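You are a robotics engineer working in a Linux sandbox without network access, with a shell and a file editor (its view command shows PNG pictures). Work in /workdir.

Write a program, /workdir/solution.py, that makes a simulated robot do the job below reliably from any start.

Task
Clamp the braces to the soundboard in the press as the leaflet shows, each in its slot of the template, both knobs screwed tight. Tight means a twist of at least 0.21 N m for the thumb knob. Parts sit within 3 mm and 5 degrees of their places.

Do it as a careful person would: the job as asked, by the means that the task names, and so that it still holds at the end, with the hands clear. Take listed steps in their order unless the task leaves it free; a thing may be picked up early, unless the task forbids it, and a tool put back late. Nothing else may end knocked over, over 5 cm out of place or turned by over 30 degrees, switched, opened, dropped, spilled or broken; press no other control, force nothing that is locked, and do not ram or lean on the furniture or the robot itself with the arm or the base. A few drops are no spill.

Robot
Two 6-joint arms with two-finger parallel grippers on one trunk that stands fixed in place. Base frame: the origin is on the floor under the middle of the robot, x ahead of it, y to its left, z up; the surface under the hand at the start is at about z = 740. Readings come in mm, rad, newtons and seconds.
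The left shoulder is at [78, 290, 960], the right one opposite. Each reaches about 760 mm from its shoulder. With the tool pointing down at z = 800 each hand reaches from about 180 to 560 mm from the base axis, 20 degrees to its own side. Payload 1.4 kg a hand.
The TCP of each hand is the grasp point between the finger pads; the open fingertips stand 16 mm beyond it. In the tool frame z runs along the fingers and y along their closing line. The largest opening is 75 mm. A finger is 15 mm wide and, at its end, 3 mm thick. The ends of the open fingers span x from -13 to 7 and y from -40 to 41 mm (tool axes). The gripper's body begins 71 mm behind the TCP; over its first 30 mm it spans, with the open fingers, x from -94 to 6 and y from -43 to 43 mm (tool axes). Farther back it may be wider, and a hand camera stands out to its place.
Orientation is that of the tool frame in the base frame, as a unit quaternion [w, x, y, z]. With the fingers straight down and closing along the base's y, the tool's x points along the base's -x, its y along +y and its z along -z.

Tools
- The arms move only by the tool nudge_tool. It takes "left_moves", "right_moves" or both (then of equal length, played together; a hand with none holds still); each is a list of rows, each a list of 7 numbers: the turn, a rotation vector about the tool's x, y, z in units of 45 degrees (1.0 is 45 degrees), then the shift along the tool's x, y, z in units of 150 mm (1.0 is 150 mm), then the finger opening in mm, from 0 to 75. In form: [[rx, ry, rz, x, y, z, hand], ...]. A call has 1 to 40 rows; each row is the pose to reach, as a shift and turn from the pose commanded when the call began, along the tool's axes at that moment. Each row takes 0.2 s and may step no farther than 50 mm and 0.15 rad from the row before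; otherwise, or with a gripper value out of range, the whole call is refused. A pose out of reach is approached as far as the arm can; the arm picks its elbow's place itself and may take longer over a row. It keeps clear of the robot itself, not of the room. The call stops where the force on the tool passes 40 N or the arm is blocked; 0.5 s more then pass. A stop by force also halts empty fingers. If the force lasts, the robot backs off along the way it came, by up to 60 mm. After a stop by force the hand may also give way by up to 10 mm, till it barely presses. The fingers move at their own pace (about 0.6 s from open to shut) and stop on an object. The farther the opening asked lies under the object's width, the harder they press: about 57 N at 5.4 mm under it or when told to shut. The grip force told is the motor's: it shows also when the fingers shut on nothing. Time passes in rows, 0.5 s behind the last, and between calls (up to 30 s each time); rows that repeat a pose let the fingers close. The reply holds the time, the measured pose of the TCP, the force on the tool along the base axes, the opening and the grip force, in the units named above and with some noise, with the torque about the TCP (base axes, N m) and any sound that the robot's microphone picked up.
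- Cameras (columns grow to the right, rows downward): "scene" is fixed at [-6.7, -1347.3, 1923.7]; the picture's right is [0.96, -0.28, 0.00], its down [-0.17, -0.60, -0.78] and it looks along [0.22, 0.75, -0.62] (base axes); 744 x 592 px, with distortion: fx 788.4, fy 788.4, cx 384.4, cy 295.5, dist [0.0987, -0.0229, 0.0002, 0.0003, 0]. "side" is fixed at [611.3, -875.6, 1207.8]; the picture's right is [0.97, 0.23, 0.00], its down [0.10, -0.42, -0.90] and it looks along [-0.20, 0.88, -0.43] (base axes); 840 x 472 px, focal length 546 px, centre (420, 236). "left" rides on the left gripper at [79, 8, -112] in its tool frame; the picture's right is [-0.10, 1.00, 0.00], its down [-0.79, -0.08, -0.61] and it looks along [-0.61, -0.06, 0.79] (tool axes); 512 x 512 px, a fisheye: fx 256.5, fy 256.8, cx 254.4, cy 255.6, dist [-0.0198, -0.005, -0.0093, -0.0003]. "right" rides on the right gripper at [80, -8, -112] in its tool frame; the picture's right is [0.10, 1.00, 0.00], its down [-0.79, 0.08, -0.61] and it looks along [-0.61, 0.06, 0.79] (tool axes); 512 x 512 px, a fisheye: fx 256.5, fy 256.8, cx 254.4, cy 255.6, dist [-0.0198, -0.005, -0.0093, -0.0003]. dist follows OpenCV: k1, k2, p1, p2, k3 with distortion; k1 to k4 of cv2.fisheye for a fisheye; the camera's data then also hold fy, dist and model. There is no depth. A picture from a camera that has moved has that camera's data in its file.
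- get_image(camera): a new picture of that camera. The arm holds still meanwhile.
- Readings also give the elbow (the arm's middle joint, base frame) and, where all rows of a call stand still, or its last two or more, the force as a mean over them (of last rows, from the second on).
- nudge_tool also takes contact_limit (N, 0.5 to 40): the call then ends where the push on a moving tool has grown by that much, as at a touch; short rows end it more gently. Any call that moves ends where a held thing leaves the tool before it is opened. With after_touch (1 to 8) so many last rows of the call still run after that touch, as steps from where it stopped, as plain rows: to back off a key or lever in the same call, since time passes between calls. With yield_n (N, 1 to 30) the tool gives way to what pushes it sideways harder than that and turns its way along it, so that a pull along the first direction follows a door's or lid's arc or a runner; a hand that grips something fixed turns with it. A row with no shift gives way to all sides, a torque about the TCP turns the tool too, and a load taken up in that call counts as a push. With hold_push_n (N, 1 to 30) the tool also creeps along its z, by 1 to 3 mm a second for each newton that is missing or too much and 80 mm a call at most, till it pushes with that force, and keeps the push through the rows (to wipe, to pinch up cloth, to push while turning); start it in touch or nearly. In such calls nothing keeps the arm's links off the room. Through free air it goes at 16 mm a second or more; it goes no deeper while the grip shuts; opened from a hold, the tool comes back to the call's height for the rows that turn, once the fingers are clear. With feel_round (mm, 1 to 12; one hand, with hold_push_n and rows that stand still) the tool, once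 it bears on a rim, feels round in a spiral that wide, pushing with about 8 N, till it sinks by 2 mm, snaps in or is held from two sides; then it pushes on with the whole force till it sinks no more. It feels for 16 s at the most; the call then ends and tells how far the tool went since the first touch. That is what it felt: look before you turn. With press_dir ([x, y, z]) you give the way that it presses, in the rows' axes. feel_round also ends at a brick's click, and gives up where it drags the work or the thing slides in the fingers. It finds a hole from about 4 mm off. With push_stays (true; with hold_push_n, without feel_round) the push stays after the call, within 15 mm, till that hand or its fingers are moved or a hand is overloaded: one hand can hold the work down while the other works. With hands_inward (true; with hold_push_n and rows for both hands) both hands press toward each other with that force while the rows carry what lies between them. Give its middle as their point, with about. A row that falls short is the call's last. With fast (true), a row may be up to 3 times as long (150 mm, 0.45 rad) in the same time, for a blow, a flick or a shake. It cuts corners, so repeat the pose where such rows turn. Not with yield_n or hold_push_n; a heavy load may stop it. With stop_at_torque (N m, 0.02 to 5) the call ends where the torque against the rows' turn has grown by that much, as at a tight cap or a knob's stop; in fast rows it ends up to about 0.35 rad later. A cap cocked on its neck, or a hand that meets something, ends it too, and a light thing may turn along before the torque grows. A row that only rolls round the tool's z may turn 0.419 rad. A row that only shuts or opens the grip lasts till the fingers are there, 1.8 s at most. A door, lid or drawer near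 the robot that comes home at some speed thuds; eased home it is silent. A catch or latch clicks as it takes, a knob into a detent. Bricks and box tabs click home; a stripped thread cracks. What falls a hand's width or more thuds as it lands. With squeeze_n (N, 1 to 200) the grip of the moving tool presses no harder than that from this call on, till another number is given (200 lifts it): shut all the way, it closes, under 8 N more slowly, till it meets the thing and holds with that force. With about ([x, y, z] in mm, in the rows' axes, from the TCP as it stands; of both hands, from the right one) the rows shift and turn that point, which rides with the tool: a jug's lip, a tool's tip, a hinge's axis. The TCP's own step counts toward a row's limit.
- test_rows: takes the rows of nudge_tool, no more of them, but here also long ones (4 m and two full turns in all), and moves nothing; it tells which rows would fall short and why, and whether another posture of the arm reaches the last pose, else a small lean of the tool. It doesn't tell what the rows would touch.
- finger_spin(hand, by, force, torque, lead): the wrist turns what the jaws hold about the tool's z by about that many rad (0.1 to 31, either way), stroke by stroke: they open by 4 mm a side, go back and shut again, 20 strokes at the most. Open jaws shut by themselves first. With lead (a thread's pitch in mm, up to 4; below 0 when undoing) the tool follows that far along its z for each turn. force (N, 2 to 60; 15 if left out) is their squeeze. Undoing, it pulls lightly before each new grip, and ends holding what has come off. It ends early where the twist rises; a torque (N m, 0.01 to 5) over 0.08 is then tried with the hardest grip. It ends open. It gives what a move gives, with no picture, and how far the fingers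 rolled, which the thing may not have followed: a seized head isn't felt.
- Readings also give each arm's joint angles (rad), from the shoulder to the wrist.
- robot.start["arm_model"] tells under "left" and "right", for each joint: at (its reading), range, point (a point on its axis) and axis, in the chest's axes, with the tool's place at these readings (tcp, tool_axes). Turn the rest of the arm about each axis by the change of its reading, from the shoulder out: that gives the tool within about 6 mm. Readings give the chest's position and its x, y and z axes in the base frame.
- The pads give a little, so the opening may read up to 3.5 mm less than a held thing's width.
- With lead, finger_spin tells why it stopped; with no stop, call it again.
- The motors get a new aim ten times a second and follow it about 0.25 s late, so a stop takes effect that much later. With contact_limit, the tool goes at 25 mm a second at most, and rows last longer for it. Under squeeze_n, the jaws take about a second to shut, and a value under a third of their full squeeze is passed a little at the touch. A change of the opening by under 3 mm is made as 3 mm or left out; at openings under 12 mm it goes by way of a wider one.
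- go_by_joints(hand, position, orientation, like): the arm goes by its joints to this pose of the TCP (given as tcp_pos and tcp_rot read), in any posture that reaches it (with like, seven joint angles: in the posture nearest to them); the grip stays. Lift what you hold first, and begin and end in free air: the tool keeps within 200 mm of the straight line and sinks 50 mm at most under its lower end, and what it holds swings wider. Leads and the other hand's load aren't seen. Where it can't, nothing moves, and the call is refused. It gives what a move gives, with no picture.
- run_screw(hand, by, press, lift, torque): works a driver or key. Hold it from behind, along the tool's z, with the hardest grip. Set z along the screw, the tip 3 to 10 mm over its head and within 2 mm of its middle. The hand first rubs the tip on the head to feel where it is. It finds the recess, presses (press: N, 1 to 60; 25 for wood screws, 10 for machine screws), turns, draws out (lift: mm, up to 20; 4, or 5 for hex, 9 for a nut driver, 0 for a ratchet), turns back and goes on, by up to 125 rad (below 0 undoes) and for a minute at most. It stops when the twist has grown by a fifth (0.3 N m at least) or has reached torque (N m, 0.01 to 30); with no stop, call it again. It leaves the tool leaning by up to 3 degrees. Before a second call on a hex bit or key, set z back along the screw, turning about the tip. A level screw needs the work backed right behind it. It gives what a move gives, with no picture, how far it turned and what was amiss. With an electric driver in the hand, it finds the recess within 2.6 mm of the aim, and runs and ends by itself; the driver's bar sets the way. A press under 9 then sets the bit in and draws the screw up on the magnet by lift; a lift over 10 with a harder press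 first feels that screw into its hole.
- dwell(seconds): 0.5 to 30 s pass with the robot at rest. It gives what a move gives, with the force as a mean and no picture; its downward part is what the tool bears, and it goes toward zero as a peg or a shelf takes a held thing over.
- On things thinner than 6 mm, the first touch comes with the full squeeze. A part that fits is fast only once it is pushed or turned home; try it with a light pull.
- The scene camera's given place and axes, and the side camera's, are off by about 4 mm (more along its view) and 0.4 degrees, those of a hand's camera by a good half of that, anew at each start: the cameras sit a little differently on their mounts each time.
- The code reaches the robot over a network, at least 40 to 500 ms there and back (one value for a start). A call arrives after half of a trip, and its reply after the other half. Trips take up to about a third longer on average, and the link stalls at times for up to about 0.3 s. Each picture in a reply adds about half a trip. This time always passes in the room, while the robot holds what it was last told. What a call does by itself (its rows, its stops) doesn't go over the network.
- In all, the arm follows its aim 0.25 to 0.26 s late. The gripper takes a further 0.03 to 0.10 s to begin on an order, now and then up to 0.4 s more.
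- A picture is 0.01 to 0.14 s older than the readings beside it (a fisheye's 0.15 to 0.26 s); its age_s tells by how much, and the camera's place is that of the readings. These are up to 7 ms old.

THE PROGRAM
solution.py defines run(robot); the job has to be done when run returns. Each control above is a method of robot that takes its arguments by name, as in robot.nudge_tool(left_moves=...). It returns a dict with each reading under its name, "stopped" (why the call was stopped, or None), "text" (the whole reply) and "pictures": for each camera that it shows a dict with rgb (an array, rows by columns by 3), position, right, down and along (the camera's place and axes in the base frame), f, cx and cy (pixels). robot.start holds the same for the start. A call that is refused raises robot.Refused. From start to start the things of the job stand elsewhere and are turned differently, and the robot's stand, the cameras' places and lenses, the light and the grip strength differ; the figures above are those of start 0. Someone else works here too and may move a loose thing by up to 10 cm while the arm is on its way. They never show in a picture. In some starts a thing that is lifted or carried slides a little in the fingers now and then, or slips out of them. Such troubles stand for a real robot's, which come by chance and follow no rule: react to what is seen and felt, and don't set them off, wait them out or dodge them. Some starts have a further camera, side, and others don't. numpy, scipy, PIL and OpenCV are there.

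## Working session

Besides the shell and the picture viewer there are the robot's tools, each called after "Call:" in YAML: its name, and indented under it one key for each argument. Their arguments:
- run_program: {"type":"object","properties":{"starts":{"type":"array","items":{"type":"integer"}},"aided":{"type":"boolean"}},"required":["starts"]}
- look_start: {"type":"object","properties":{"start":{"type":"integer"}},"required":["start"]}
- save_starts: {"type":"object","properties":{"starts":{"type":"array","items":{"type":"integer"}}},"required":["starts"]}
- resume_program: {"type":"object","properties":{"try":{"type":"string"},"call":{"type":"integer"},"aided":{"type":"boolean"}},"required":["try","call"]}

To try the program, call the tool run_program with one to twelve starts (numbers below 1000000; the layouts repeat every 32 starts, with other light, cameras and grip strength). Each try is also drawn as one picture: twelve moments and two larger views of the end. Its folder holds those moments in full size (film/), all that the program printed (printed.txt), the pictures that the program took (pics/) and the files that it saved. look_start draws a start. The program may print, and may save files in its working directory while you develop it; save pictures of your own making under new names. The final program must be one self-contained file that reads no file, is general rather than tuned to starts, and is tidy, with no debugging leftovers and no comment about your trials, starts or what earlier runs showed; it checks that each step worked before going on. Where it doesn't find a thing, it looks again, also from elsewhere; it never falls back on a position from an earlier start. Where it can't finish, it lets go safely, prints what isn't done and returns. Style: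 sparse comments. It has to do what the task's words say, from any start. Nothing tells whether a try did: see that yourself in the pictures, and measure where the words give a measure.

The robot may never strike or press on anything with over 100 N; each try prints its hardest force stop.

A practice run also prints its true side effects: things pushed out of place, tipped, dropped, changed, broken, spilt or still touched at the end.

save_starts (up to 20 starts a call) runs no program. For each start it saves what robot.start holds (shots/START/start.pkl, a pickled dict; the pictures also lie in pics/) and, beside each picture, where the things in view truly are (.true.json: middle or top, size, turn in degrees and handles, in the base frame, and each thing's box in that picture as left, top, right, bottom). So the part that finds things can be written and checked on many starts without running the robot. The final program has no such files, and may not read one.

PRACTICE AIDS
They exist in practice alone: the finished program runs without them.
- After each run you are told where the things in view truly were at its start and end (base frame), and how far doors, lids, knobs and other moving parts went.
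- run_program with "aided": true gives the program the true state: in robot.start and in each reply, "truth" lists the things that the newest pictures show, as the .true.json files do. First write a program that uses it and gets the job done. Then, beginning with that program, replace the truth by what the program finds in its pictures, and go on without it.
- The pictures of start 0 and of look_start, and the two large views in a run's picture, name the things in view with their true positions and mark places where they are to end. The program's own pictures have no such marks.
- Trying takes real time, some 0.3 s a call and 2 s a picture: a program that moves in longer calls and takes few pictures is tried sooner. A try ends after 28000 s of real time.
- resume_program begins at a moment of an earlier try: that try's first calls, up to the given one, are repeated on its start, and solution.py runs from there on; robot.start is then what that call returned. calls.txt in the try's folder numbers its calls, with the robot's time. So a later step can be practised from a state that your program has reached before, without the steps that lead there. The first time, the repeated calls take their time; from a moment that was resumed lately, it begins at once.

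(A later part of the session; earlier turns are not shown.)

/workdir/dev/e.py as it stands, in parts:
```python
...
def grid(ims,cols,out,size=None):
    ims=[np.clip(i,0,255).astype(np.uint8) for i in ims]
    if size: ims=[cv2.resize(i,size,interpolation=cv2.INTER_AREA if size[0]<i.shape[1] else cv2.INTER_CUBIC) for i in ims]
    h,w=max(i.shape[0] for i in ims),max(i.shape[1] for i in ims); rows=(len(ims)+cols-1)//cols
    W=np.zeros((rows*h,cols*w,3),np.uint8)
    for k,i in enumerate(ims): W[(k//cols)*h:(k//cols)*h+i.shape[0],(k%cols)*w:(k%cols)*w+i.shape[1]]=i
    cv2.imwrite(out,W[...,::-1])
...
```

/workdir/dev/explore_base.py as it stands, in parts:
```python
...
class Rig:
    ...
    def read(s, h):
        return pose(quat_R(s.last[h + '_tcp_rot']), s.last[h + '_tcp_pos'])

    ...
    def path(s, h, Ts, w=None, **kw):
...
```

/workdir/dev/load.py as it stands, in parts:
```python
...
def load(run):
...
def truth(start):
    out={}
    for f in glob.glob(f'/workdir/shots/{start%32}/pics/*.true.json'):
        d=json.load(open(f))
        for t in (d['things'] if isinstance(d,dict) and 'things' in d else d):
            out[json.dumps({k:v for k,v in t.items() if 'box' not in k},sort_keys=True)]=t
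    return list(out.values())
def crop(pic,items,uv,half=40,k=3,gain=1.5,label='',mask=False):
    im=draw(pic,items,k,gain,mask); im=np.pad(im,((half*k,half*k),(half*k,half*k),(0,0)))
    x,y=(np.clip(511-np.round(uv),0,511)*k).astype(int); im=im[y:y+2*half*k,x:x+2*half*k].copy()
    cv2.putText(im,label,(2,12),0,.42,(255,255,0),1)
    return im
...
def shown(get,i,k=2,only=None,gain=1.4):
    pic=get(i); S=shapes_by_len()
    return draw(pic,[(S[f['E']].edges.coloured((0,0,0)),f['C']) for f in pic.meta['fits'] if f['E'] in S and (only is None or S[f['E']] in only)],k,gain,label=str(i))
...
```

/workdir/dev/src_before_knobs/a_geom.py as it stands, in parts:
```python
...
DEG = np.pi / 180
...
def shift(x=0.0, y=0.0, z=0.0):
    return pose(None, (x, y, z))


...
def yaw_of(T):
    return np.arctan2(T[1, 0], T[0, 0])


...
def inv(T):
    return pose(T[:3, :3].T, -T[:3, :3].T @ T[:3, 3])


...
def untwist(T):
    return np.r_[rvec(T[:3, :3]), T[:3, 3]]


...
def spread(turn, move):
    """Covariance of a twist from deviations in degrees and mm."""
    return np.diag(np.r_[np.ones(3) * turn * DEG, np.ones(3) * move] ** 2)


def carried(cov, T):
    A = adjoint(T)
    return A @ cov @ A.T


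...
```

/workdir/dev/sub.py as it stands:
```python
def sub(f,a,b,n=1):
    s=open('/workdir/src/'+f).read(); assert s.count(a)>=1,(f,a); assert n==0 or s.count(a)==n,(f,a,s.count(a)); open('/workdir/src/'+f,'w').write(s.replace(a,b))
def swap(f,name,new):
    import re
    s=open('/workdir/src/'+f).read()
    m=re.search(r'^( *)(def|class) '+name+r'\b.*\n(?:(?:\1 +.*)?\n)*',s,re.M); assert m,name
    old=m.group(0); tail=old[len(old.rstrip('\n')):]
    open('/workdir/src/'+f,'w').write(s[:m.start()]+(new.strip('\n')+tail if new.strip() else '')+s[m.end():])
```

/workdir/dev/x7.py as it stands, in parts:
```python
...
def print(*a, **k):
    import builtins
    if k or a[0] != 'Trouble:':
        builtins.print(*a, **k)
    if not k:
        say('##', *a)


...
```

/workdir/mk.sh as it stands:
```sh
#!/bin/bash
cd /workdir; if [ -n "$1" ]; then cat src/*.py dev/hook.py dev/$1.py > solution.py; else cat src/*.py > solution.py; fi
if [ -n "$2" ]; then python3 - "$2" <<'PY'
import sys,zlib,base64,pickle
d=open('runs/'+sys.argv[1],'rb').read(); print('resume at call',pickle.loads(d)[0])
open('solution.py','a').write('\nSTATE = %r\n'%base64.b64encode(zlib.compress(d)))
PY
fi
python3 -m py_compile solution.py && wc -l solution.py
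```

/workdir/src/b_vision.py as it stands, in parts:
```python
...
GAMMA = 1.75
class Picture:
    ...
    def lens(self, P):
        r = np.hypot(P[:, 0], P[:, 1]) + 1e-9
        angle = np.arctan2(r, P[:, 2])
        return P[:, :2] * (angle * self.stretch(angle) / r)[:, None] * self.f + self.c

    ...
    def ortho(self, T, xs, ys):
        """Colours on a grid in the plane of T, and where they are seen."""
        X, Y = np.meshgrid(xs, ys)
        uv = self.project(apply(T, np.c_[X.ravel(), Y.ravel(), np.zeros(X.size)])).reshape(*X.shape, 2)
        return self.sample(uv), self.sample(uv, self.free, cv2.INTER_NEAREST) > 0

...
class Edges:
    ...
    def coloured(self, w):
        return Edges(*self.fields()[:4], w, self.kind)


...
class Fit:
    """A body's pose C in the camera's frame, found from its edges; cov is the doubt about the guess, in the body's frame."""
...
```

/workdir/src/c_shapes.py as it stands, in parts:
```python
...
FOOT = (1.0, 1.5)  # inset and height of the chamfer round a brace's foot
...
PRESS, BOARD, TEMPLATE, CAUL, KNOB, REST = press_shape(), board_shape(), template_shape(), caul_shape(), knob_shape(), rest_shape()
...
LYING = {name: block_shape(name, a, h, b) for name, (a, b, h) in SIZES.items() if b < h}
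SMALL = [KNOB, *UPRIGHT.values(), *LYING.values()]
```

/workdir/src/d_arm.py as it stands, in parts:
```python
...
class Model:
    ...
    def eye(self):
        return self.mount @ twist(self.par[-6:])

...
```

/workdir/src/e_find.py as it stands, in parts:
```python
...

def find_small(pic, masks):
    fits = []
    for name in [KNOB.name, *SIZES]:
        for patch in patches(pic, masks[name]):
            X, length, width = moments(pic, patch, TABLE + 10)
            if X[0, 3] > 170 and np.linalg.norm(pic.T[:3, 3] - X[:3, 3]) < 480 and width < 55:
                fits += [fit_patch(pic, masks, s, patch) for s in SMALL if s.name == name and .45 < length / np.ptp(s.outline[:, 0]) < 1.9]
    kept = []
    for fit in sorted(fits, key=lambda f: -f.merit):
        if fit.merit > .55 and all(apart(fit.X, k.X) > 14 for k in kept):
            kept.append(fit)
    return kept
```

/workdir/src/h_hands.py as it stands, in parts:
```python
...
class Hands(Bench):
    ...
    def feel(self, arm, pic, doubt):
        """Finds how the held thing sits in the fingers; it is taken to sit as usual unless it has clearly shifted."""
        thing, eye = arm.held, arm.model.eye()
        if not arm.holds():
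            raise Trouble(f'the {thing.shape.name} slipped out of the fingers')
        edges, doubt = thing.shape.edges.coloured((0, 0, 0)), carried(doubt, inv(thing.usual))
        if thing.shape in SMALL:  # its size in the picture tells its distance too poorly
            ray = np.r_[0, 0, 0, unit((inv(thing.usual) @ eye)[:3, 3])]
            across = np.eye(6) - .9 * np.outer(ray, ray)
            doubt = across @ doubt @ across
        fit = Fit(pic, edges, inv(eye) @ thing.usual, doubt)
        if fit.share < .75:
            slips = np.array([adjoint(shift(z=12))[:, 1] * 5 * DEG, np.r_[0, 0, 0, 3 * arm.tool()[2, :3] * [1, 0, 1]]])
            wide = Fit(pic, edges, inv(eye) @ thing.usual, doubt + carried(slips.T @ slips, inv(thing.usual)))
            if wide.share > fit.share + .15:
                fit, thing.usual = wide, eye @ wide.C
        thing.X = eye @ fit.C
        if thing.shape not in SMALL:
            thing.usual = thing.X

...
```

```bash
cd /workdir; cat > /tmp/a.py <<'E'
exec(open('/workdir/dev/load.py').read())
R,get=load('029_start24')
grid([shown(get,i,2) for i in (29,38,41,48)],2,'/tmp/v.png',(760,760))
for i in range(29,50):
    m=R['pics'][i]
    if m['fits']:
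        f=m['fits'][0]; X=m['eye']@f['C']
        if i==29: X0=X
        print(i,f['E'],round(f['share'],2),f['good'],(untwist(inv(X0)@X)/[DEG,DEG,DEG,1,1,1]).round(1),round(m['width'],1))
E
python3 /tmp/a.py
```

```text
29 1114 0.89 239 [0. 0. 0. 0. 0. 0.] 21.7
30 1114 0.83 225 [ 0.  -0.1  0.   0.   0.   0.1] 21.7
31 1114 0.85 230 [ 0.  -0.1 -0.   0.1  0.1  0. ] 21.7
32 1114 0.84 227 [ 0.1 -0.1 -0.1  0.1  0.1  0.1] 21.7
33 1114 0.71 207 [-2.5 -0.2 -0.   1.5 -0.1 -1.8] 21.7
34 1114 0.68 202 [-3.4  0.1 -0.2  1.7 -0.2 -2.6] 21.7
35 1114 0.62 180 [-3.2 -0.1 -0.1  2.  -0.2 -2.4] 21.7
36 1114 0.54 157 [-3.1 -0.2 -0.1  1.9 -0.2 -2.3] 21.7
37 1114 0.71 207 [-7.4 -0.1 -0.2  3.4 -0.8 -5.3] 21.7
38 1114 0.73 217 [-8.7 -0.1 -0.2  3.9 -0.9 -6.1] 21.7
39 1114 0.73 214 [-6.5 -0.2 -0.1  3.7 -0.6 -4.7] 21.7
40 1114 0.6 193 [-6.1 -0.2  0.2  3.7  0.1 -3.9] 21.7
41 1114 0.56 182 [-6.1 -0.2  0.2  3.8  0.1 -3.7] 21.7
42 1114 0.59 191 [-5.  -0.8  0.4  3.3  0.5 -2.4] 21.7
43 1114 0.59 191 [-5.2 -1.   0.6  3.8  0.6 -2.4] 21.7
44 1114 0.65 213 [-5.4 -0.9  0.5  3.8  0.6 -2.7] 21.7
45 1114 0.58 188 [-5.6 -0.7  0.4  3.9  0.3 -3.1] 21.7
46 1114 0.61 197 [-5.4 -1.   0.6  4.   0.5 -2.7] 21.7
47 1114 0.63 205 [-5.3 -0.7  0.4  3.7  0.4 -3. ] 21.7
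48 1114 0.6 194 [-5.4 -0.7  0.5  3.7  0.5 -2.8] 21.7
49 1114 0.62 203 [-5.  -0.8  0.5  3.6  0.5 -2.6] 21.7
```

View /tmp/v.png

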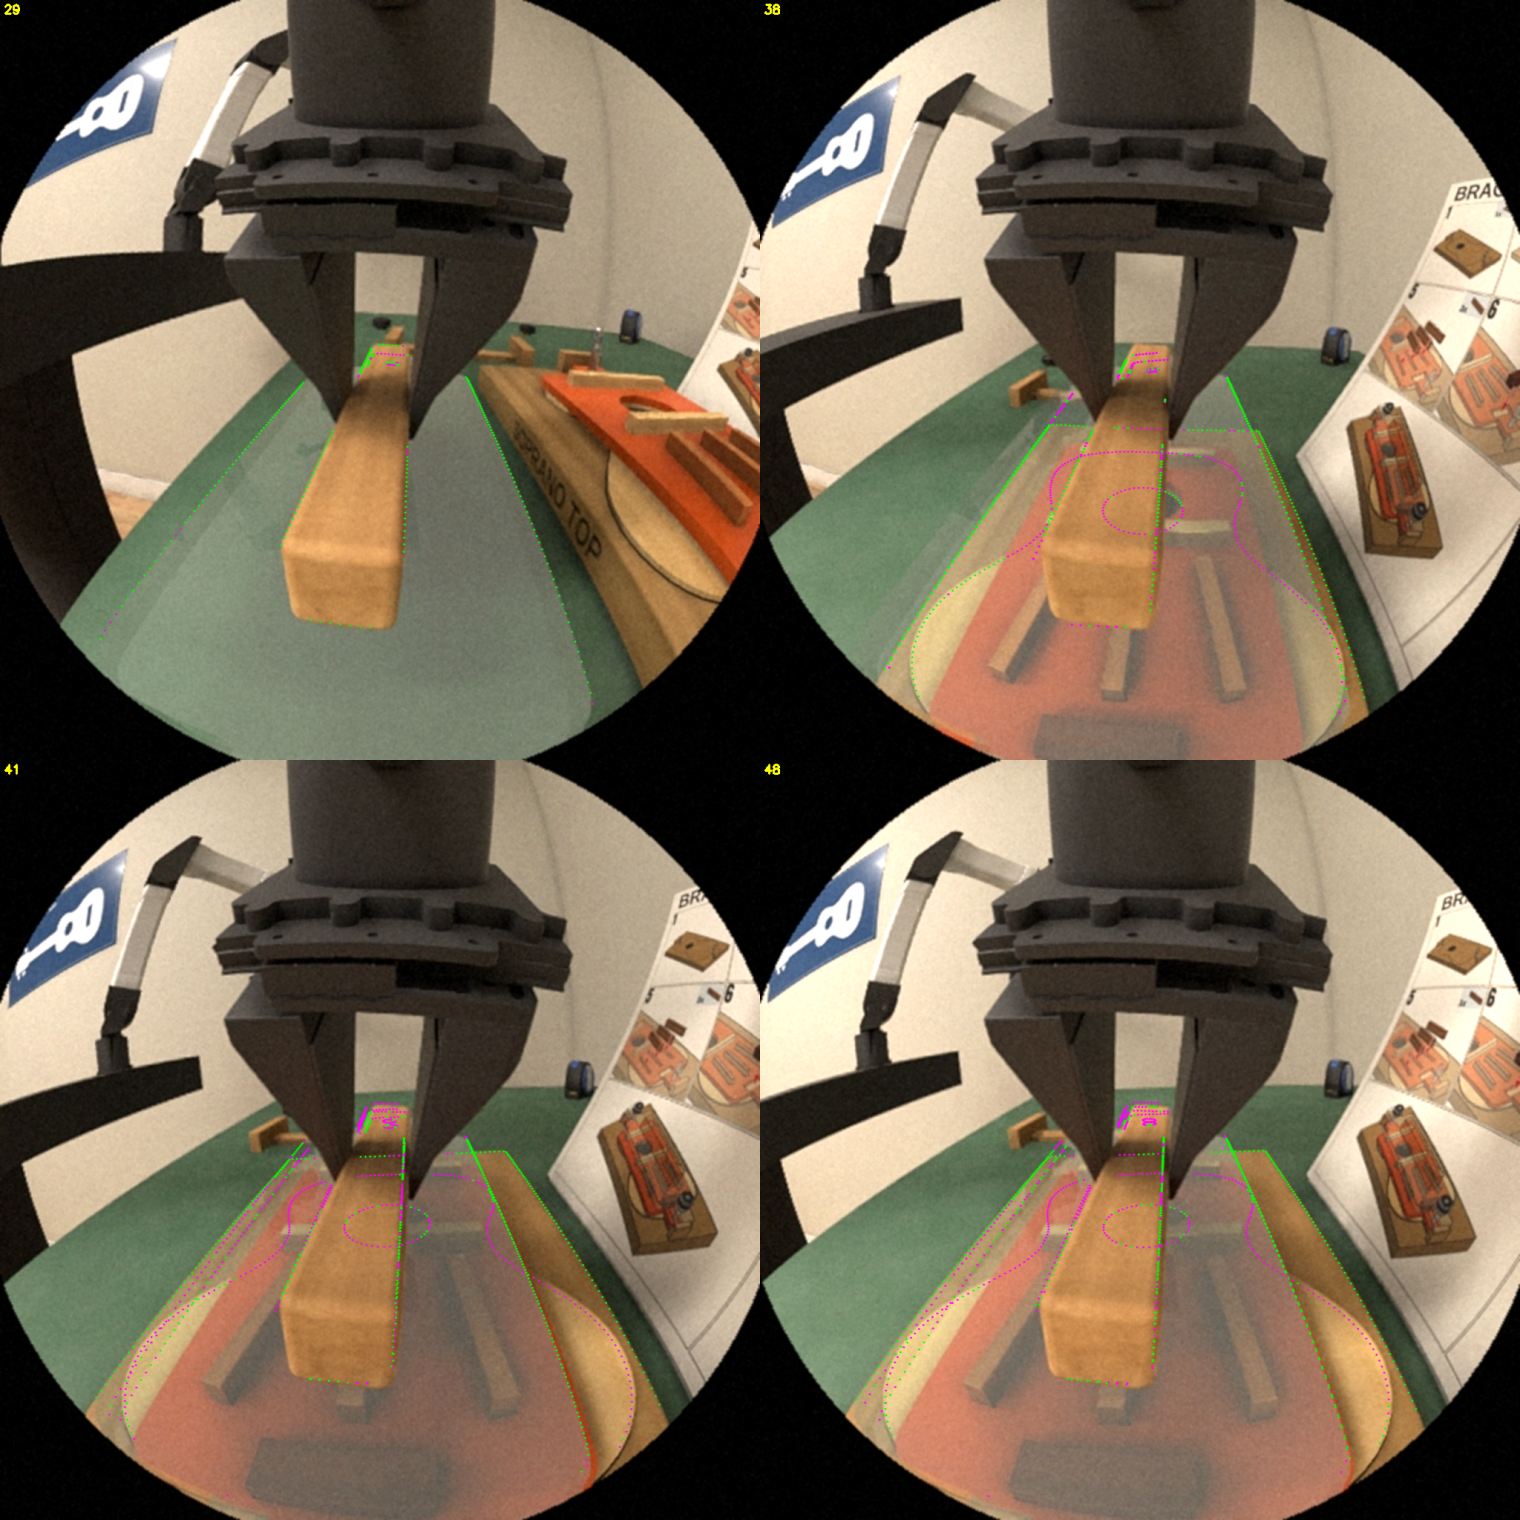

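```bash
cd /workdir; cat > /tmp/a.py <<'E'
exec(open('/workdir/dev/load.py').read())
import sys
for run in sorted(glob.glob('runs/0[12]*_start*')):
    run=run[5:]
    if not os.path.exists(f'runs/{run}/rec.pkl'): continue
    R,get=load(run)
    ids=[i for i,m in enumerate(R['pics']) if m['fits'] and m['fits'][0]['E']==len(CAUL.edges.P) and 18<m['width']<25]
    if len(ids)<2: continue
    print(run,len(ids))
    E=CAUL.edges.coloured((0,0,0))
    m=R['pics'][ids[0]]; X0=usual=m['eye']@m['fits'][0]['C']; print('  first',round(m['fits'][0]['share'],2))
    for i in ids[1:22]:
        pic=get(i); eye=pic.meta['eye']; old=pic.meta['fits'][0]
        d=1.0
        doubt=carried(carried(spread(d*np.array([.06,1,.06]),d*np.array([1,.06,1])),shift(z=12)),inv(usual))
        f=Fit(pic,E,inv(eye)@usual,doubt)
        X=eye@f.C; usual=X
        print('  ',i,round(f.share,2),(untwist(inv(X0)@X)/[DEG,DEG,DEG,1,1,1]).round(1),'   old',round(old['share'],2),(untwist(inv(X0)@eye@old['C'])/[DEG,DEG,DEG,1,1,1]).round(1))
E
python3 /tmp/a.py
```

```text
017_start0 7
  first 0.9
   2 0.82 [ 0.   0.1  0.  -0.  -0.  -0.2]    old 0.83 [ 0.   0.1 -0.  -0.  -0.  -0.2]
   3 0.86 [ 0.  -0.1 -0.   0.  -0.   0. ]    old 0.86 [ 0.  -0.1 -0.   0.  -0.   0. ]
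   4 0.89 [ 0.   0.1 -0.  -0.  -0.  -0. ]    old 0.89 [ 0.   0.1 -0.  -0.  -0.  -0. ]
   5 0.85 [ 0.   0.   0.   0.  -0.  -0.1]    old 0.85 [ 0. -0.  0.  0.  0. -0.]
   6 0.77 [ 0.  -0.7 -0.1  0.3  0.   0. ]    old 0.82 [-0.1 -0.6 -0.3  0.3 -0.2 -0. ]
   7 0.81 [ 0.  -0.6 -0.2  0.3  0.1 -0.3]    old 0.82 [ 0.1 -0.6 -0.2  0.3  0.1 -0.3]
022_start19 92
  first 0.65
   144 0.72 [-0.   0.  -0.  -0.6  0.  -0. ]    old 0.72 [-0.   0.  -0.  -0.6  0.  -0. ]
   145 0.7 [-0.   0.1 -0.  -0.6  0.  -0.1]    old 0.71 [ 0.   0.   0.  -0.6  0.  -0.1]
   146 0.7 [-0.   0.  -0.  -0.6  0.  -0. ]    old 0.74 [ 0.   0.  -0.  -0.6  0.  -0. ]
   147 0.73 [-0.   0.1 -0.  -0.7  0.  -0. ]    old 0.76 [ 0.1  0.1  0.  -0.7 -0.  -0. ]
   148 0.7 [ 0.   0.  -0.  -0.6  0.1 -0.1]    old 0.74 [ 0.1  0.   0.  -0.6  0.1 -0. ]
   149 0.71 [ 0.   0.  -0.  -0.6  0.1 -0.1]    old 0.73 [ 0.1 -0.  -0.  -0.6  0.1 -0. ]
   150 0.7 [ 0.  -0.  -0.  -0.6  0.1 -0.1]    old 0.72 [ 0.1 -0.  -0.  -0.6  0.1 -0.1]
   151 0.72 [ 0.1 -0.  -0.  -0.6  0.1 -0. ]    old 0.73 [ 0.2 -0.1 -0.  -0.6  0.1  0. ]
   152 0.7 [ 0.1 -0.  -0.1 -0.6  0.1 -0. ]    old 0.74 [ 0.2 -0.  -0.  -0.6  0.1 -0. ]
   153 0.72 [ 0.1 -0.  -0.1 -0.6  0.2 -0. ]    old 0.76 [ 0.2 -0.  -0.  -0.6  0.1 -0. ]
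   154 0.72 [ 0.1 -0.  -0.1 -0.6  0.2 -0. ]    old 0.74 [ 0.2 -0.1 -0.  -0.6  0.2  0. ]
   155 0.71 [ 0.1 -0.  -0.  -0.6  0.2 -0. ]    old 0.76 [ 0.3 -0.1 -0.  -0.6  0.1  0. ]
   156 0.71 [ 0.1 -0.  -0.  -0.6  0.1  0. ]    old 0.73 [ 0.2  0.   0.  -0.6  0.1  0.1]
   157 0.7 [ 0.1  0.   0.  -0.6  0.1  0. ]    old 0.71 [ 0.2  0.   0.  -0.7  0.1  0. ]
   158 0.71 [ 0.1  0.   0.  -0.6  0.1  0.1]    old 0.73 [ 0.2  0.   0.  -0.6  0.1  0.1]
   159 0.7 [ 0.2 -0.1 -0.  -0.6  0.2 -0. ]    old 0.74 [ 0.3 -0.1 -0.  -0.6  0.2  0. ]
   160 0.71 [ 0.2 -0.  -0.  -0.6  0.2 -0. ]    old 0.75 [ 0.3 -0.1 -0.  -0.6  0.2 -0. ]
   161 0.71 [ 0.2 -0.  -0.  -0.6  0.2 -0. ]    old 0.76 [ 0.3 -0.   0.  -0.6  0.1  0. ]
   162 0.69 [ 0.2 -0.1 -0.  -0.6  0.2  0. ]    old 0.72 [ 0.3 -0.1  0.  -0.6  0.1  0.1]
   163 0.68 [ 0.2  0.  -0.  -0.6  0.2 -0. ]    old 0.74 [ 0.4 -0.   0.  -0.6  0.1  0. ]
   164 0.69 [ 0.2  0.  -0.  -0.6  0.2  0. ]    old 0.73 [ 0.3  0.   0.  -0.6  0.2  0.1]
022_start7 7
  first 0.92
   119 0.89 [-0. -0.  0. -0.  0.  0.]    old 0.89 [-0.1 -0.   0.  -0.   0.   0. ]
   120 0.9 [-0.   0.   0.  -0.  -0.  -0.1]    old 0.91 [-0.1  0.   0.  -0.  -0.  -0.1]
   121 0.91 [-0.1  0.1  0.  -0.  -0.  -0.1]    old 0.92 [-0.1  0.1  0.  -0.  -0.  -0.1]
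   122 0.92 [-0.1  0.   0.  -0.   0.   0. ]    old 0.92 [-0.   0.   0.1 -0.   0.   0. ]
   123 0.9 [-0.  -0.   0.1 -0.   0.  -0. ]    old 0.91 [-0.1 -0.   0.1 -0.   0.  -0. ]
   124 0.81 [-0.  -0.   0.1 -0.   0.   0. ]    old 0.87 [-0.9 -0.2  0.2  0.3 -0.2 -0.8]
029_start24 21
  first 0.89
   30 0.84 [ 0.  -0.1  0.   0.   0.   0.1]    old 0.83 [ 0.  -0.1  0.   0.   0.   0.1]
   31 0.84 [ 0.  -0.1 -0.   0.1  0.1  0. ]    old 0.85 [ 0.  -0.1 -0.   0.1  0.1  0. ]
   32 0.85 [ 0.  -0.1 -0.   0.1  0.1  0.1]    old 0.84 [ 0.1 -0.1 -0.1  0.1  0.1  0.1]
   33 0.84 [ 0.  -0.1 -0.   0.   0.1  0.1]    old 0.71 [-2.5 -0.2 -0.   1.5 -0.1 -1.8]
   34 0.85 [ 0.1 -0.1 -0.1  0.   0.1  0. ]    old 0.68 [-3.4  0.1 -0.2  1.7 -0.2 -2.6]
   35 0.84 [ 0.1 -0.1 -0.1  0.   0.1  0.1]    old 0.62 [-3.2 -0.1 -0.1  2.  -0.2 -2.4]
   36 0.84 [ 0.1 -0.1 -0.1 -0.   0.1  0.1]    old 0.54 [-3.1 -0.2 -0.1  1.9 -0.2 -2.3]
   37 0.81 [ 0.1 -0.1 -0.1  0.3  0.1 -0. ]    old 0.71 [-7.4 -0.1 -0.2  3.4 -0.8 -5.3]
   38 0.82 [ 0.1 -0.1 -0.1  0.1  0.1  0.1]    old 0.73 [-8.7 -0.1 -0.2  3.9 -0.9 -6.1]
   39 0.83 [ 0.1 -0.2 -0.1  0.2  0.2  0.1]    old 0.73 [-6.5 -0.2 -0.1  3.7 -0.6 -4.7]
   40 0.79 [ 0.2  0.3 -0.2 -0.1  0.2  0. ]    old 0.6 [-6.1 -0.2  0.2  3.7  0.1 -3.9]
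   41 0.88 [ 0.1  0.4 -0.2  0.1  0.2 -0.2]    old 0.56 [-6.1 -0.2  0.2  3.8  0.1 -3.7]
   42 0.85 [ 0.2  0.4 -0.2 -0.2  0.2  0. ]    old 0.59 [-5.  -0.8  0.4  3.3  0.5 -2.4]
   43 0.73 [ 0.2  0.4 -0.2 -0.1  0.2 -0.1]    old 0.59 [-5.2 -1.   0.6  3.8  0.6 -2.4]
   44 0.78 [ 0.2  0.4 -0.2 -0.1  0.3 -0. ]    old 0.65 [-5.4 -0.9  0.5  3.8  0.6 -2.7]
   45 0.82 [ 0.2  0.3 -0.1  0.1  0.2 -0.2]    old 0.58 [-5.6 -0.7  0.4  3.9  0.3 -3.1]
   46 0.76 [ 0.2  0.4 -0.2 -0.1  0.2 -0. ]    old 0.61 [-5.4 -1.   0.6  4.   0.5 -2.7]
   47 0.77 [ 0.2  0.4 -0.2 -0.   0.3 -0.1]    old 0.63 [-5.3 -0.7  0.4  3.7  0.4 -3. ]
   48 0.8 [ 0.2  0.4 -0.2 -0.1  0.3 -0.1]    old 0.6 [-5.4 -0.7  0.5  3.7  0.5 -2.8]
   49 0.79 [ 0.2  0.4 -0.2 -0.2  0.3  0. ]    old 0.62 [-5.  -0.8  0.5  3.6  0.5 -2.6]
```

```bash
cd /workdir; cat > /tmp/a.py <<'E'
exec(open('/workdir/dev/sub.py').read())
sub('h_hands.py',"""            doubt = across @ doubt @ across
""","""            doubt = across @ doubt @ across
""")
sub('h_hands.py',"""        edges, doubt = thing.shape.edges.coloured((0, 0, 0)), carried(doubt, inv(thing.usual))
""","""        if thing.shape is CAUL:  # its handle lies flat between the pads
            doubt = doubt * np.array([.1, 1, .1, 1, .1, 1]) ** 2
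        edges, doubt = thing.shape.edges.coloured((0, 0, 0)), carried(doubt, inv(thing.usual) @ shift(z=12))
""")
E
python3 /tmp/a.py
cat > /tmp/a.py <<'E'
exec(open('/workdir/dev/load.py').read())
n=len(LYING['fan brace'].edges.P); print(n,[len(s.edges.P) for s in SMALL])
for run in sorted(glob.glob('runs/02[3-9]*_start*')):
    run=run[5:]
    if not os.path.exists(f'runs/{run}/rec.pkl'): continue
    R,get=load(run)
    for i,m in enumerate(R['pics']):
        for f in m['fits']:
            if f['top']<8 and f['top']>6 and 200<f['E']<400 and f['share']>.5 and m['width']>70:
                X=m['T']@f['C']; print(run,i,f['E'],round(f['share'],2),inv(f['C'])[:3,3].round(),X[:3,3].round(),round(yaw_of(X)/DEG))
for s in (5,20,24):
    print(s,[t for t in truth(s) if t['name']=='fan brace' and t['tilt']>45][:1])
E
python3 /tmp/a.py
```

```text
323 [215, 401, 314, 242, 402, 323]
026_start24 50 224 0.61 [249. -17. 291.] [ 535. -261.  741.] -176
026_start24 51 224 0.63 [ 248. -184.  284.] [ 599. -520.  740.] 159
026_start24 52 224 0.68 [ 44.   8. 229.] [ 532. -253.  740.] -176
026_start24 53 224 0.74 [141. -32. 214.] [ 599. -521.  742.] 160
026_start24 54 224 0.91 [215.   9. 272.] [ 598. -521.  741.] 160
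026_start24 55 224 0.5 [279. 175. 293.] [ 532. -251.  740.] -169
026_start24 56 224 0.54 [275. 134. 200.] [ 599. -520.  740.] 160
026_start24 73 224 0.55 [206.  43. 197.] [ 601. -522.  739.] 161
026_start24 82 224 0.59 [ 66.   9. 194.] [ 530. -252.  740.] -176
026_start24 82 224 0.7 [ 215. -188.  194.] [ 599. -518.  740.] 159
026_start24 90 224 0.59 [121.   2. 157.] [ 598. -520.  742.] 159
026_start24 93 224 0.54 [  12. -141.  114.] [ 325. -537.  742.] 180
029_start24 0 323 0.99 [121.   1. 155.] [ 598. -521.  743.] 160
029_start24 3 323 0.57 [  14. -139.  114.] [ 326. -535.  743.] 180
029_start24 7 323 0.89 [ -6. 142. 115.] [ 420. -249.  740.] 120
5 [{'name': 'fan brace', 'centre': [549.0, -413.0, 743.0], 'size': [68.0, 7.0, 16.0], 'yaw': 14.0, 'tilt': 90, 'foot_top_z': [740.0, 747.0], 'box': [50, 279, 70, 301]}]
20 [{'name': 'fan brace', 'centre': [500.0, -462.0, 743.0], 'size': [68.0, 7.0, 16.0], 'yaw': -14.0, 'tilt': 90, 'foot_top_z': [740.0, 747.0], 'box': [50, 272, 64, 294]}]
24 [{'name': 'fan brace', 'centre': [602.0, -517.0, 743.0], 'size': [68.0, 7.0, 16.0], 'yaw': 160.0, 'tilt': 90, 'foot_top_z': [740.0, 747.0], 'box': [68, 300, 80, 317]}]
```

```bash
cd /workdir; cat > /tmp/a.py <<'E'
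exec(open('/workdir/dev/load.py').read())
from scipy.special import erf
def foot_side(pic, fit, shape):
    eye, h, (inset, rise) = inv(fit.C)[:3, 3], shape.top, FOOT
    near, ys, misfits = np.sign(eye[1]), np.arange(-12, 21, .25), {}
    profile = pic.ortho(fit.X @ shift(z=h), np.arange(-24, 25.), near * ys)[0].mean(1) ** GAMMA
    for foot, creases in ((near, [(-8, h), (8 - rise, h), (8, h - inset), (8, inset)]), (-near, [(-8, h - inset), (rise - 8, h), (8, h), (8, 0)])):
        y, z = np.transpose(creases)
        at = abs(eye[1]) + (y - abs(eye[1])) * (eye[2] - h) / (eye[2] - z)
        bands = [np.c_[np.ones(len(ys)), np.tanh((ys[:, None] - at - offset) / blur)] for offset in np.arange(-2, 2, .1) for blur in (.6, .8, 1.1)]
        r=[np.linalg.lstsq(B, profile, rcond=None) for B in bands]; k=np.argmin([a[1].sum() for a in r])
        misfits[foot] = r[k][1].sum(); CUR.append((bands[k]@r[k][0])**(1/GAMMA)); print('   ',foot==near,round(misfits[foot]**.5),k//3*.1-2,k%3,np.cumsum(r[k][0],0)[:,0].round())
    CUR.append(profile**(1/GAMMA))
    return min(misfits, key=misfits.get)*near
ims=[]
for run,i in (('026_start24',93),('029_start24',3),('029_start24',7)):
    R,get=load(run); pic=get(i); CUR=[]
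    f=[f for f in pic.meta['fits'] if f['E'] in (224,323)][0]
    S=LYING['fan brace']
    fit=Fit(pic,S.edges,f['guess'],f['cov']); fit.X=pic.T@fit.C
    print(run,i,fit.share,foot_side(pic,fit,S))
    im=np.full((400,540,3),255,np.uint8)
    for c,col in zip(CUR,((255,0,0),(0,0,255),(0,0,0))):
        for ch in (0,1):
            cv2.polylines(im,[np.c_[np.arange(len(c))*4,399-np.nan_to_num(c[:,ch])*2].astype(np.int32)],False,col,1,cv2.LINE_AA)
    ims.append(im); ims.append(crop(pic,[],pic.lens(fit.C[None,:3,3])[0],66,4,1.3)[64:464])
grid(ims,2,'/tmp/v.png')
E
python3 /tmp/a.py
```

```text
    True 3593 0.40000000000000036 2 [1849. 4540. 3610.  820. 1002.]
    False 6405 0.7000000000000002 2 [ 2201. 24570.  4521.  1015.  1039.]
026_start24 93 0.6078431372549019 1.0
    True 3047 0.5 2 [1528. 3866. 3021.  654.  799.]
    False 5580 0.7000000000000002 2 [ 1798. 20453.  3843.   832.   816.]
029_start24 3 0.5686274509803921 1.0
    True 4861 0.30000000000000027 2 [1337. 4186. 3858. 2474. 1348.]
    False 5674 0.0 2 [ 1443. 19974.  4158.  2475.  1199.]
029_start24 7 0.8888888888888888 1.0/tmp/a.py:12: RuntimeWarning: invalid value encountered in power
  misfits[foot] = r[k][1].sum(); CUR.append((bands[k]@r[k][0])**(1/GAMMA)); print('   ',foot==near,round(misfits[foot]**.5),k//3*.1-2,k%3,np.cumsum(r[k][0],0)[:,0].round())
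```

View /tmp/v.png

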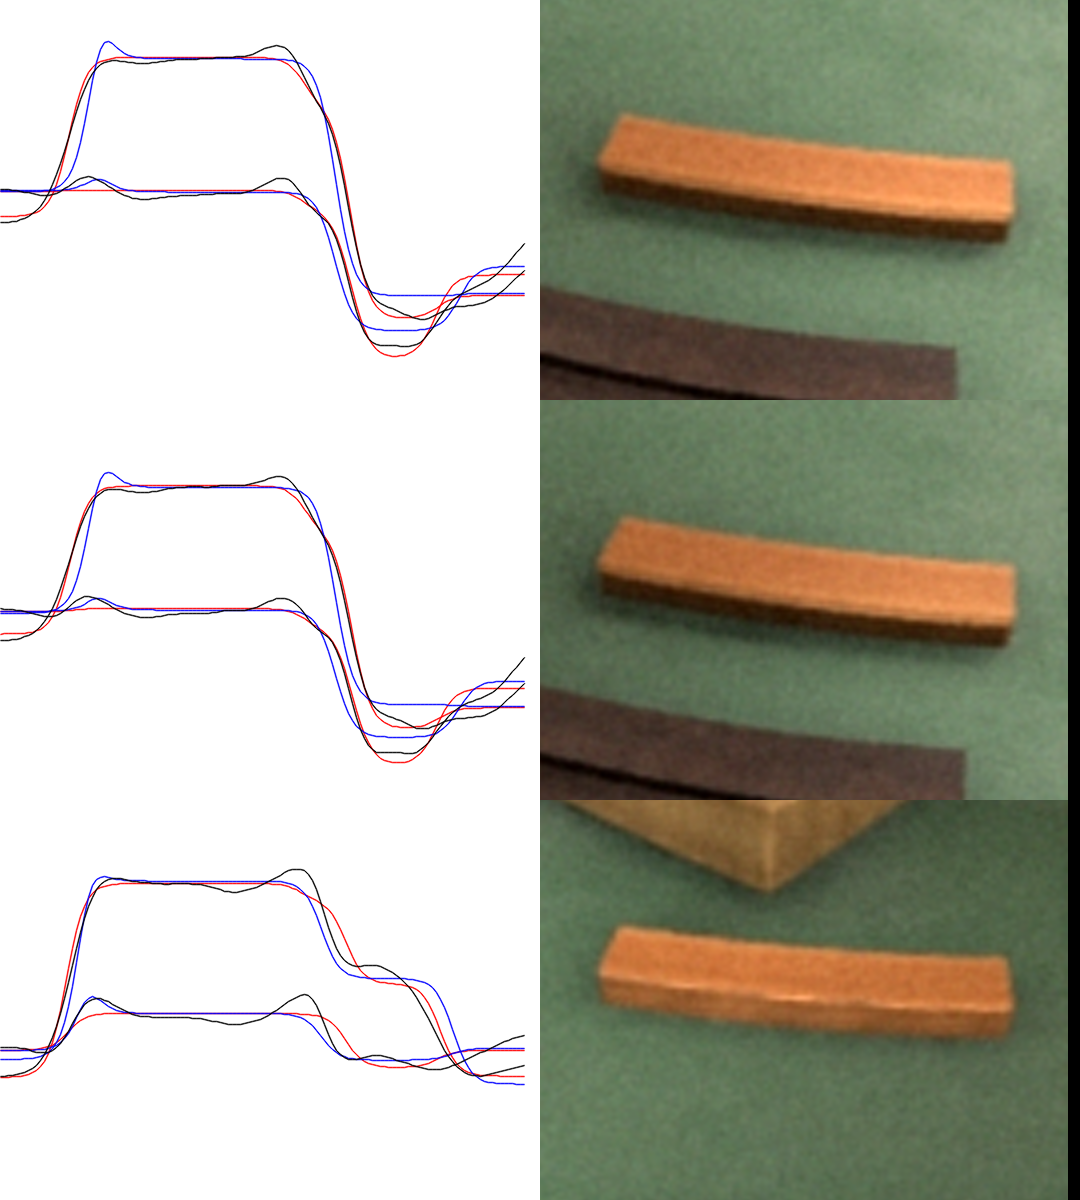

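```bash
cd /workdir; cat > /tmp/a.py <<'E'
exec(open('/workdir/dev/sub.py').read())
swap('e_find.py','foot_side','''
def foot_side(pic, fit, shape):
    """Whether a lying brace, seen from its side, has its foot towards +y or -y: the chamfer there makes a second crease."""
    eye, ys, misfits = inv(fit.C)[:3, 3], np.arange(-11, 12.5, .25), {}
    near, run = np.sign(eye[1]), (abs(eye[1]) - 8) / (eye[2] - shape.top)
    profile = pic.ortho(fit.X @ shift(z=shape.top), np.arange(-24, 25.), near * ys)[0].mean(1)
    for foot, steps in ((near, [-7.7, 8.3 - FOOT[1], 8.1 + FOOT[0] * run]), (-near, [-7.5, 8.1])):
        bands = [np.c_[np.ones(len(ys)), np.tanh((ys[:, None] - steps - offset) / blur)] for offset in np.arange(-2, 2, .1) for blur in (.7, .9, 1.1, 1.3)]
        misfits[foot] = len(steps) * min(np.linalg.lstsq(B, profile, rcond=None)[1].sum() for B in bands)
    return min(misfits, key=misfits.get)
''')
E
python3 /tmp/a.py
cat > /tmp/a.py <<'E'
exec(open('/workdir/dev/load.py').read())
import inspect
src=open('src/e_find.py').read(); a=src.index('def foot_side'); exec(src[a:src.index('def find_small')].replace('    return min(','    print(near,misfits)\n    return near*min('))
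for run,i in (('026_start24',93),('029_start24',3),('029_start24',7)):
    R,get=load(run); pic=get(i); CUR=[]
    f=[f for f in pic.meta['fits'] if f['E'] in (224,323)][0]
    S=LYING['fan brace']
    fit=Fit(pic,S.edges,f['guess'],f['cov']); fit.X=pic.T@fit.C
    print(run,i,fit.share,foot_side(pic,fit,S))
E
python3 /tmp/a.py; ./mk.sh x7 029_start24/ck_10.pkl; echo "LAST = 11" >> solution.py
```

```text
-1.0 {np.float64(-1.0): np.float64(7901.330963300053), np.float64(1.0): np.float64(17852.50981101977)}
026_start24 93 0.6078431372549019 1.0
-1.0 {np.float64(-1.0): np.float64(6727.966997307237), np.float64(1.0): np.float64(16157.50582774644)}
029_start24 3 0.5686274509803921 1.0
1.0 {np.float64(1.0): np.float64(15325.794889364184), np.float64(-1.0): np.float64(11174.987066798865)}
029_start24 7 0.8888888888888888 -1.0
resume at call 467
1985 solution.py
```

Call:
resume_program:
  try: "029_start24"
  call: 467
  aided: true

```text
start 24: the program ran to its end; ended at 926 s after 79 calls; force stops 0; side effects: none; picture: runs/030_start24/film.png
truly, at the start (base frame, mm): spruce soundboard middle [462.0, 227.0, 765.0], turned 173.0 degrees; orange template middle [450.0, -332.0, 767.0], turned -172.0 degrees; cross brace middle [391.0, -580.0, 748.0], turned -98.0 degrees; cross brace middle [323.0, -564.0, 748.0], turned -77.0 degrees; tail block middle [527.0, -567.0, 748.0], turned 69.0 degrees; fan brace middle [532.0, -254.0, 748.0], turned 4.0 degrees; fan brace middle [425.0, -506.0, 748.0], turned -13.0 degrees; fan brace middle [602.0, -517.0, 743.0], turned 160.0 degrees; clear caul middle [363.0, -71.0, 757.0], turned -93.0 degrees; thumb knob middle [353.0, 389.0, 748.0], turned 43.0 degrees; thumb knob middle [605.0, 424.0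, 748.0], turned 150.0 degrees; template rest middle [435.0, -334.0, 752.0], turned -82.0 degrees; soundboard rest middle [447.0, 229.0, 752.0], turned -97.0 degrees; brace holder middle [454.0, -452.0, 743.0], turned -90.0 degrees; press base middle [535.0, -60.0, 774.0], turned -90.0 degrees
truly, at the end (base frame, mm): spruce soundboard middle [535.0, -60.0, 765.0], turned -90.0 degrees; orange template middle [536.0, -61.0, 770.0], turned -90.0 degrees; cross brace middle [536.0, -50.0, 774.0], turned 0.0 degrees; cross brace middle [535.0, 28.0, 774.0], turned 0.0 degrees; tail block middle [536.0, -161.0, 774.0], turned -180.0 degrees; fan brace middle [535.0, -105.0, 774.0], turned 90.0 degrees; fan brace middle [569.0, -105.0, 774.0], turned 97.0 degrees; fan brace middle [501.0, -105.0, 774.0], turned 83.0 degrees; clear caul middle [536.0, -60.0, 799.0], turned -90.0 degrees; thumb knob middle [353.0, 389.0, 748.0], turned 43.0 degrees; thumb knob middle [605.0, 424.0, 748.0], turned 150.0 degrees; brace holder middle [454.0, -452.0, 743.0], turned -90.0 degrees; template rest middle [435.0, -334.0, 752.0], turned -82.0 degrees; soundboard rest middle [447.0, 229.0, 752.0], turned -97.0 degrees
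left: [] real 109
```

```bash
cd /workdir; tail -14 runs/030_start24/log.txt | cut -c1-170; ./mk.sh x7
```

```text
[864s c511 p11]    keys [ 0.88 -2.34  6.09  0.9  -1.15  3.56] shares [0.83, 1.0]
[867s c513 p12]    keys [-0.91 -1.76  1.05 -0.9   0.14 -0.98] shares [0.83, 0.99]
[875s c515 p12]    rub False [-0.9 -0.8  0. ]: [ 1.5 -0.5  0.2] [-0.9 -1.7 -0.8]
[875s c516 p13]    keys [ 0.16 -2.41  0.98  0.21 -1.28 -4.27] shares [0.71, 0.7, 0.98]
[887s c523 p14]    mend 5 [ 0.18 -0.29 -0.11  0.19 -0.7   0.  ]
[896s c529 p15]    mend 5 [ 0.79 -0.55 -0.41  0.   -0.27  0.  ]
[896s c530 p16]    mend 0 [ 0.86 -0.48 -0.37  0.   -0.26  0.  ]
[896s c531 p17]    keys [-0.29 -0.22  5.17 -0.27  0.18  1.85] shares [0.84, 0.99]
[898s c533 p18]    keys [-0.99  0.59 -4.66 -0.98  0.42 -7.37] shares [0.83, 0.99]
[902s c535 p19]    keys [-1.54 -0.7  26.74 -1.53  0.62 26.05] shares [0.87, 0.98]
[909s c537 p20]    keys [-0.31 -0.69 19.83 -0.31 -0.52 19.35] shares [0.86, 0.99]
[916s c542 p21] proud caul [1.27 1.65] [0.98, 0.83, 0.79, 0.83, 0.65] [([536, -60, 799], -90, 0)]
[916s c542 p21] done the caul real 105
[926s c546 p21] ## left: [] real 109
1983 solution.py
```

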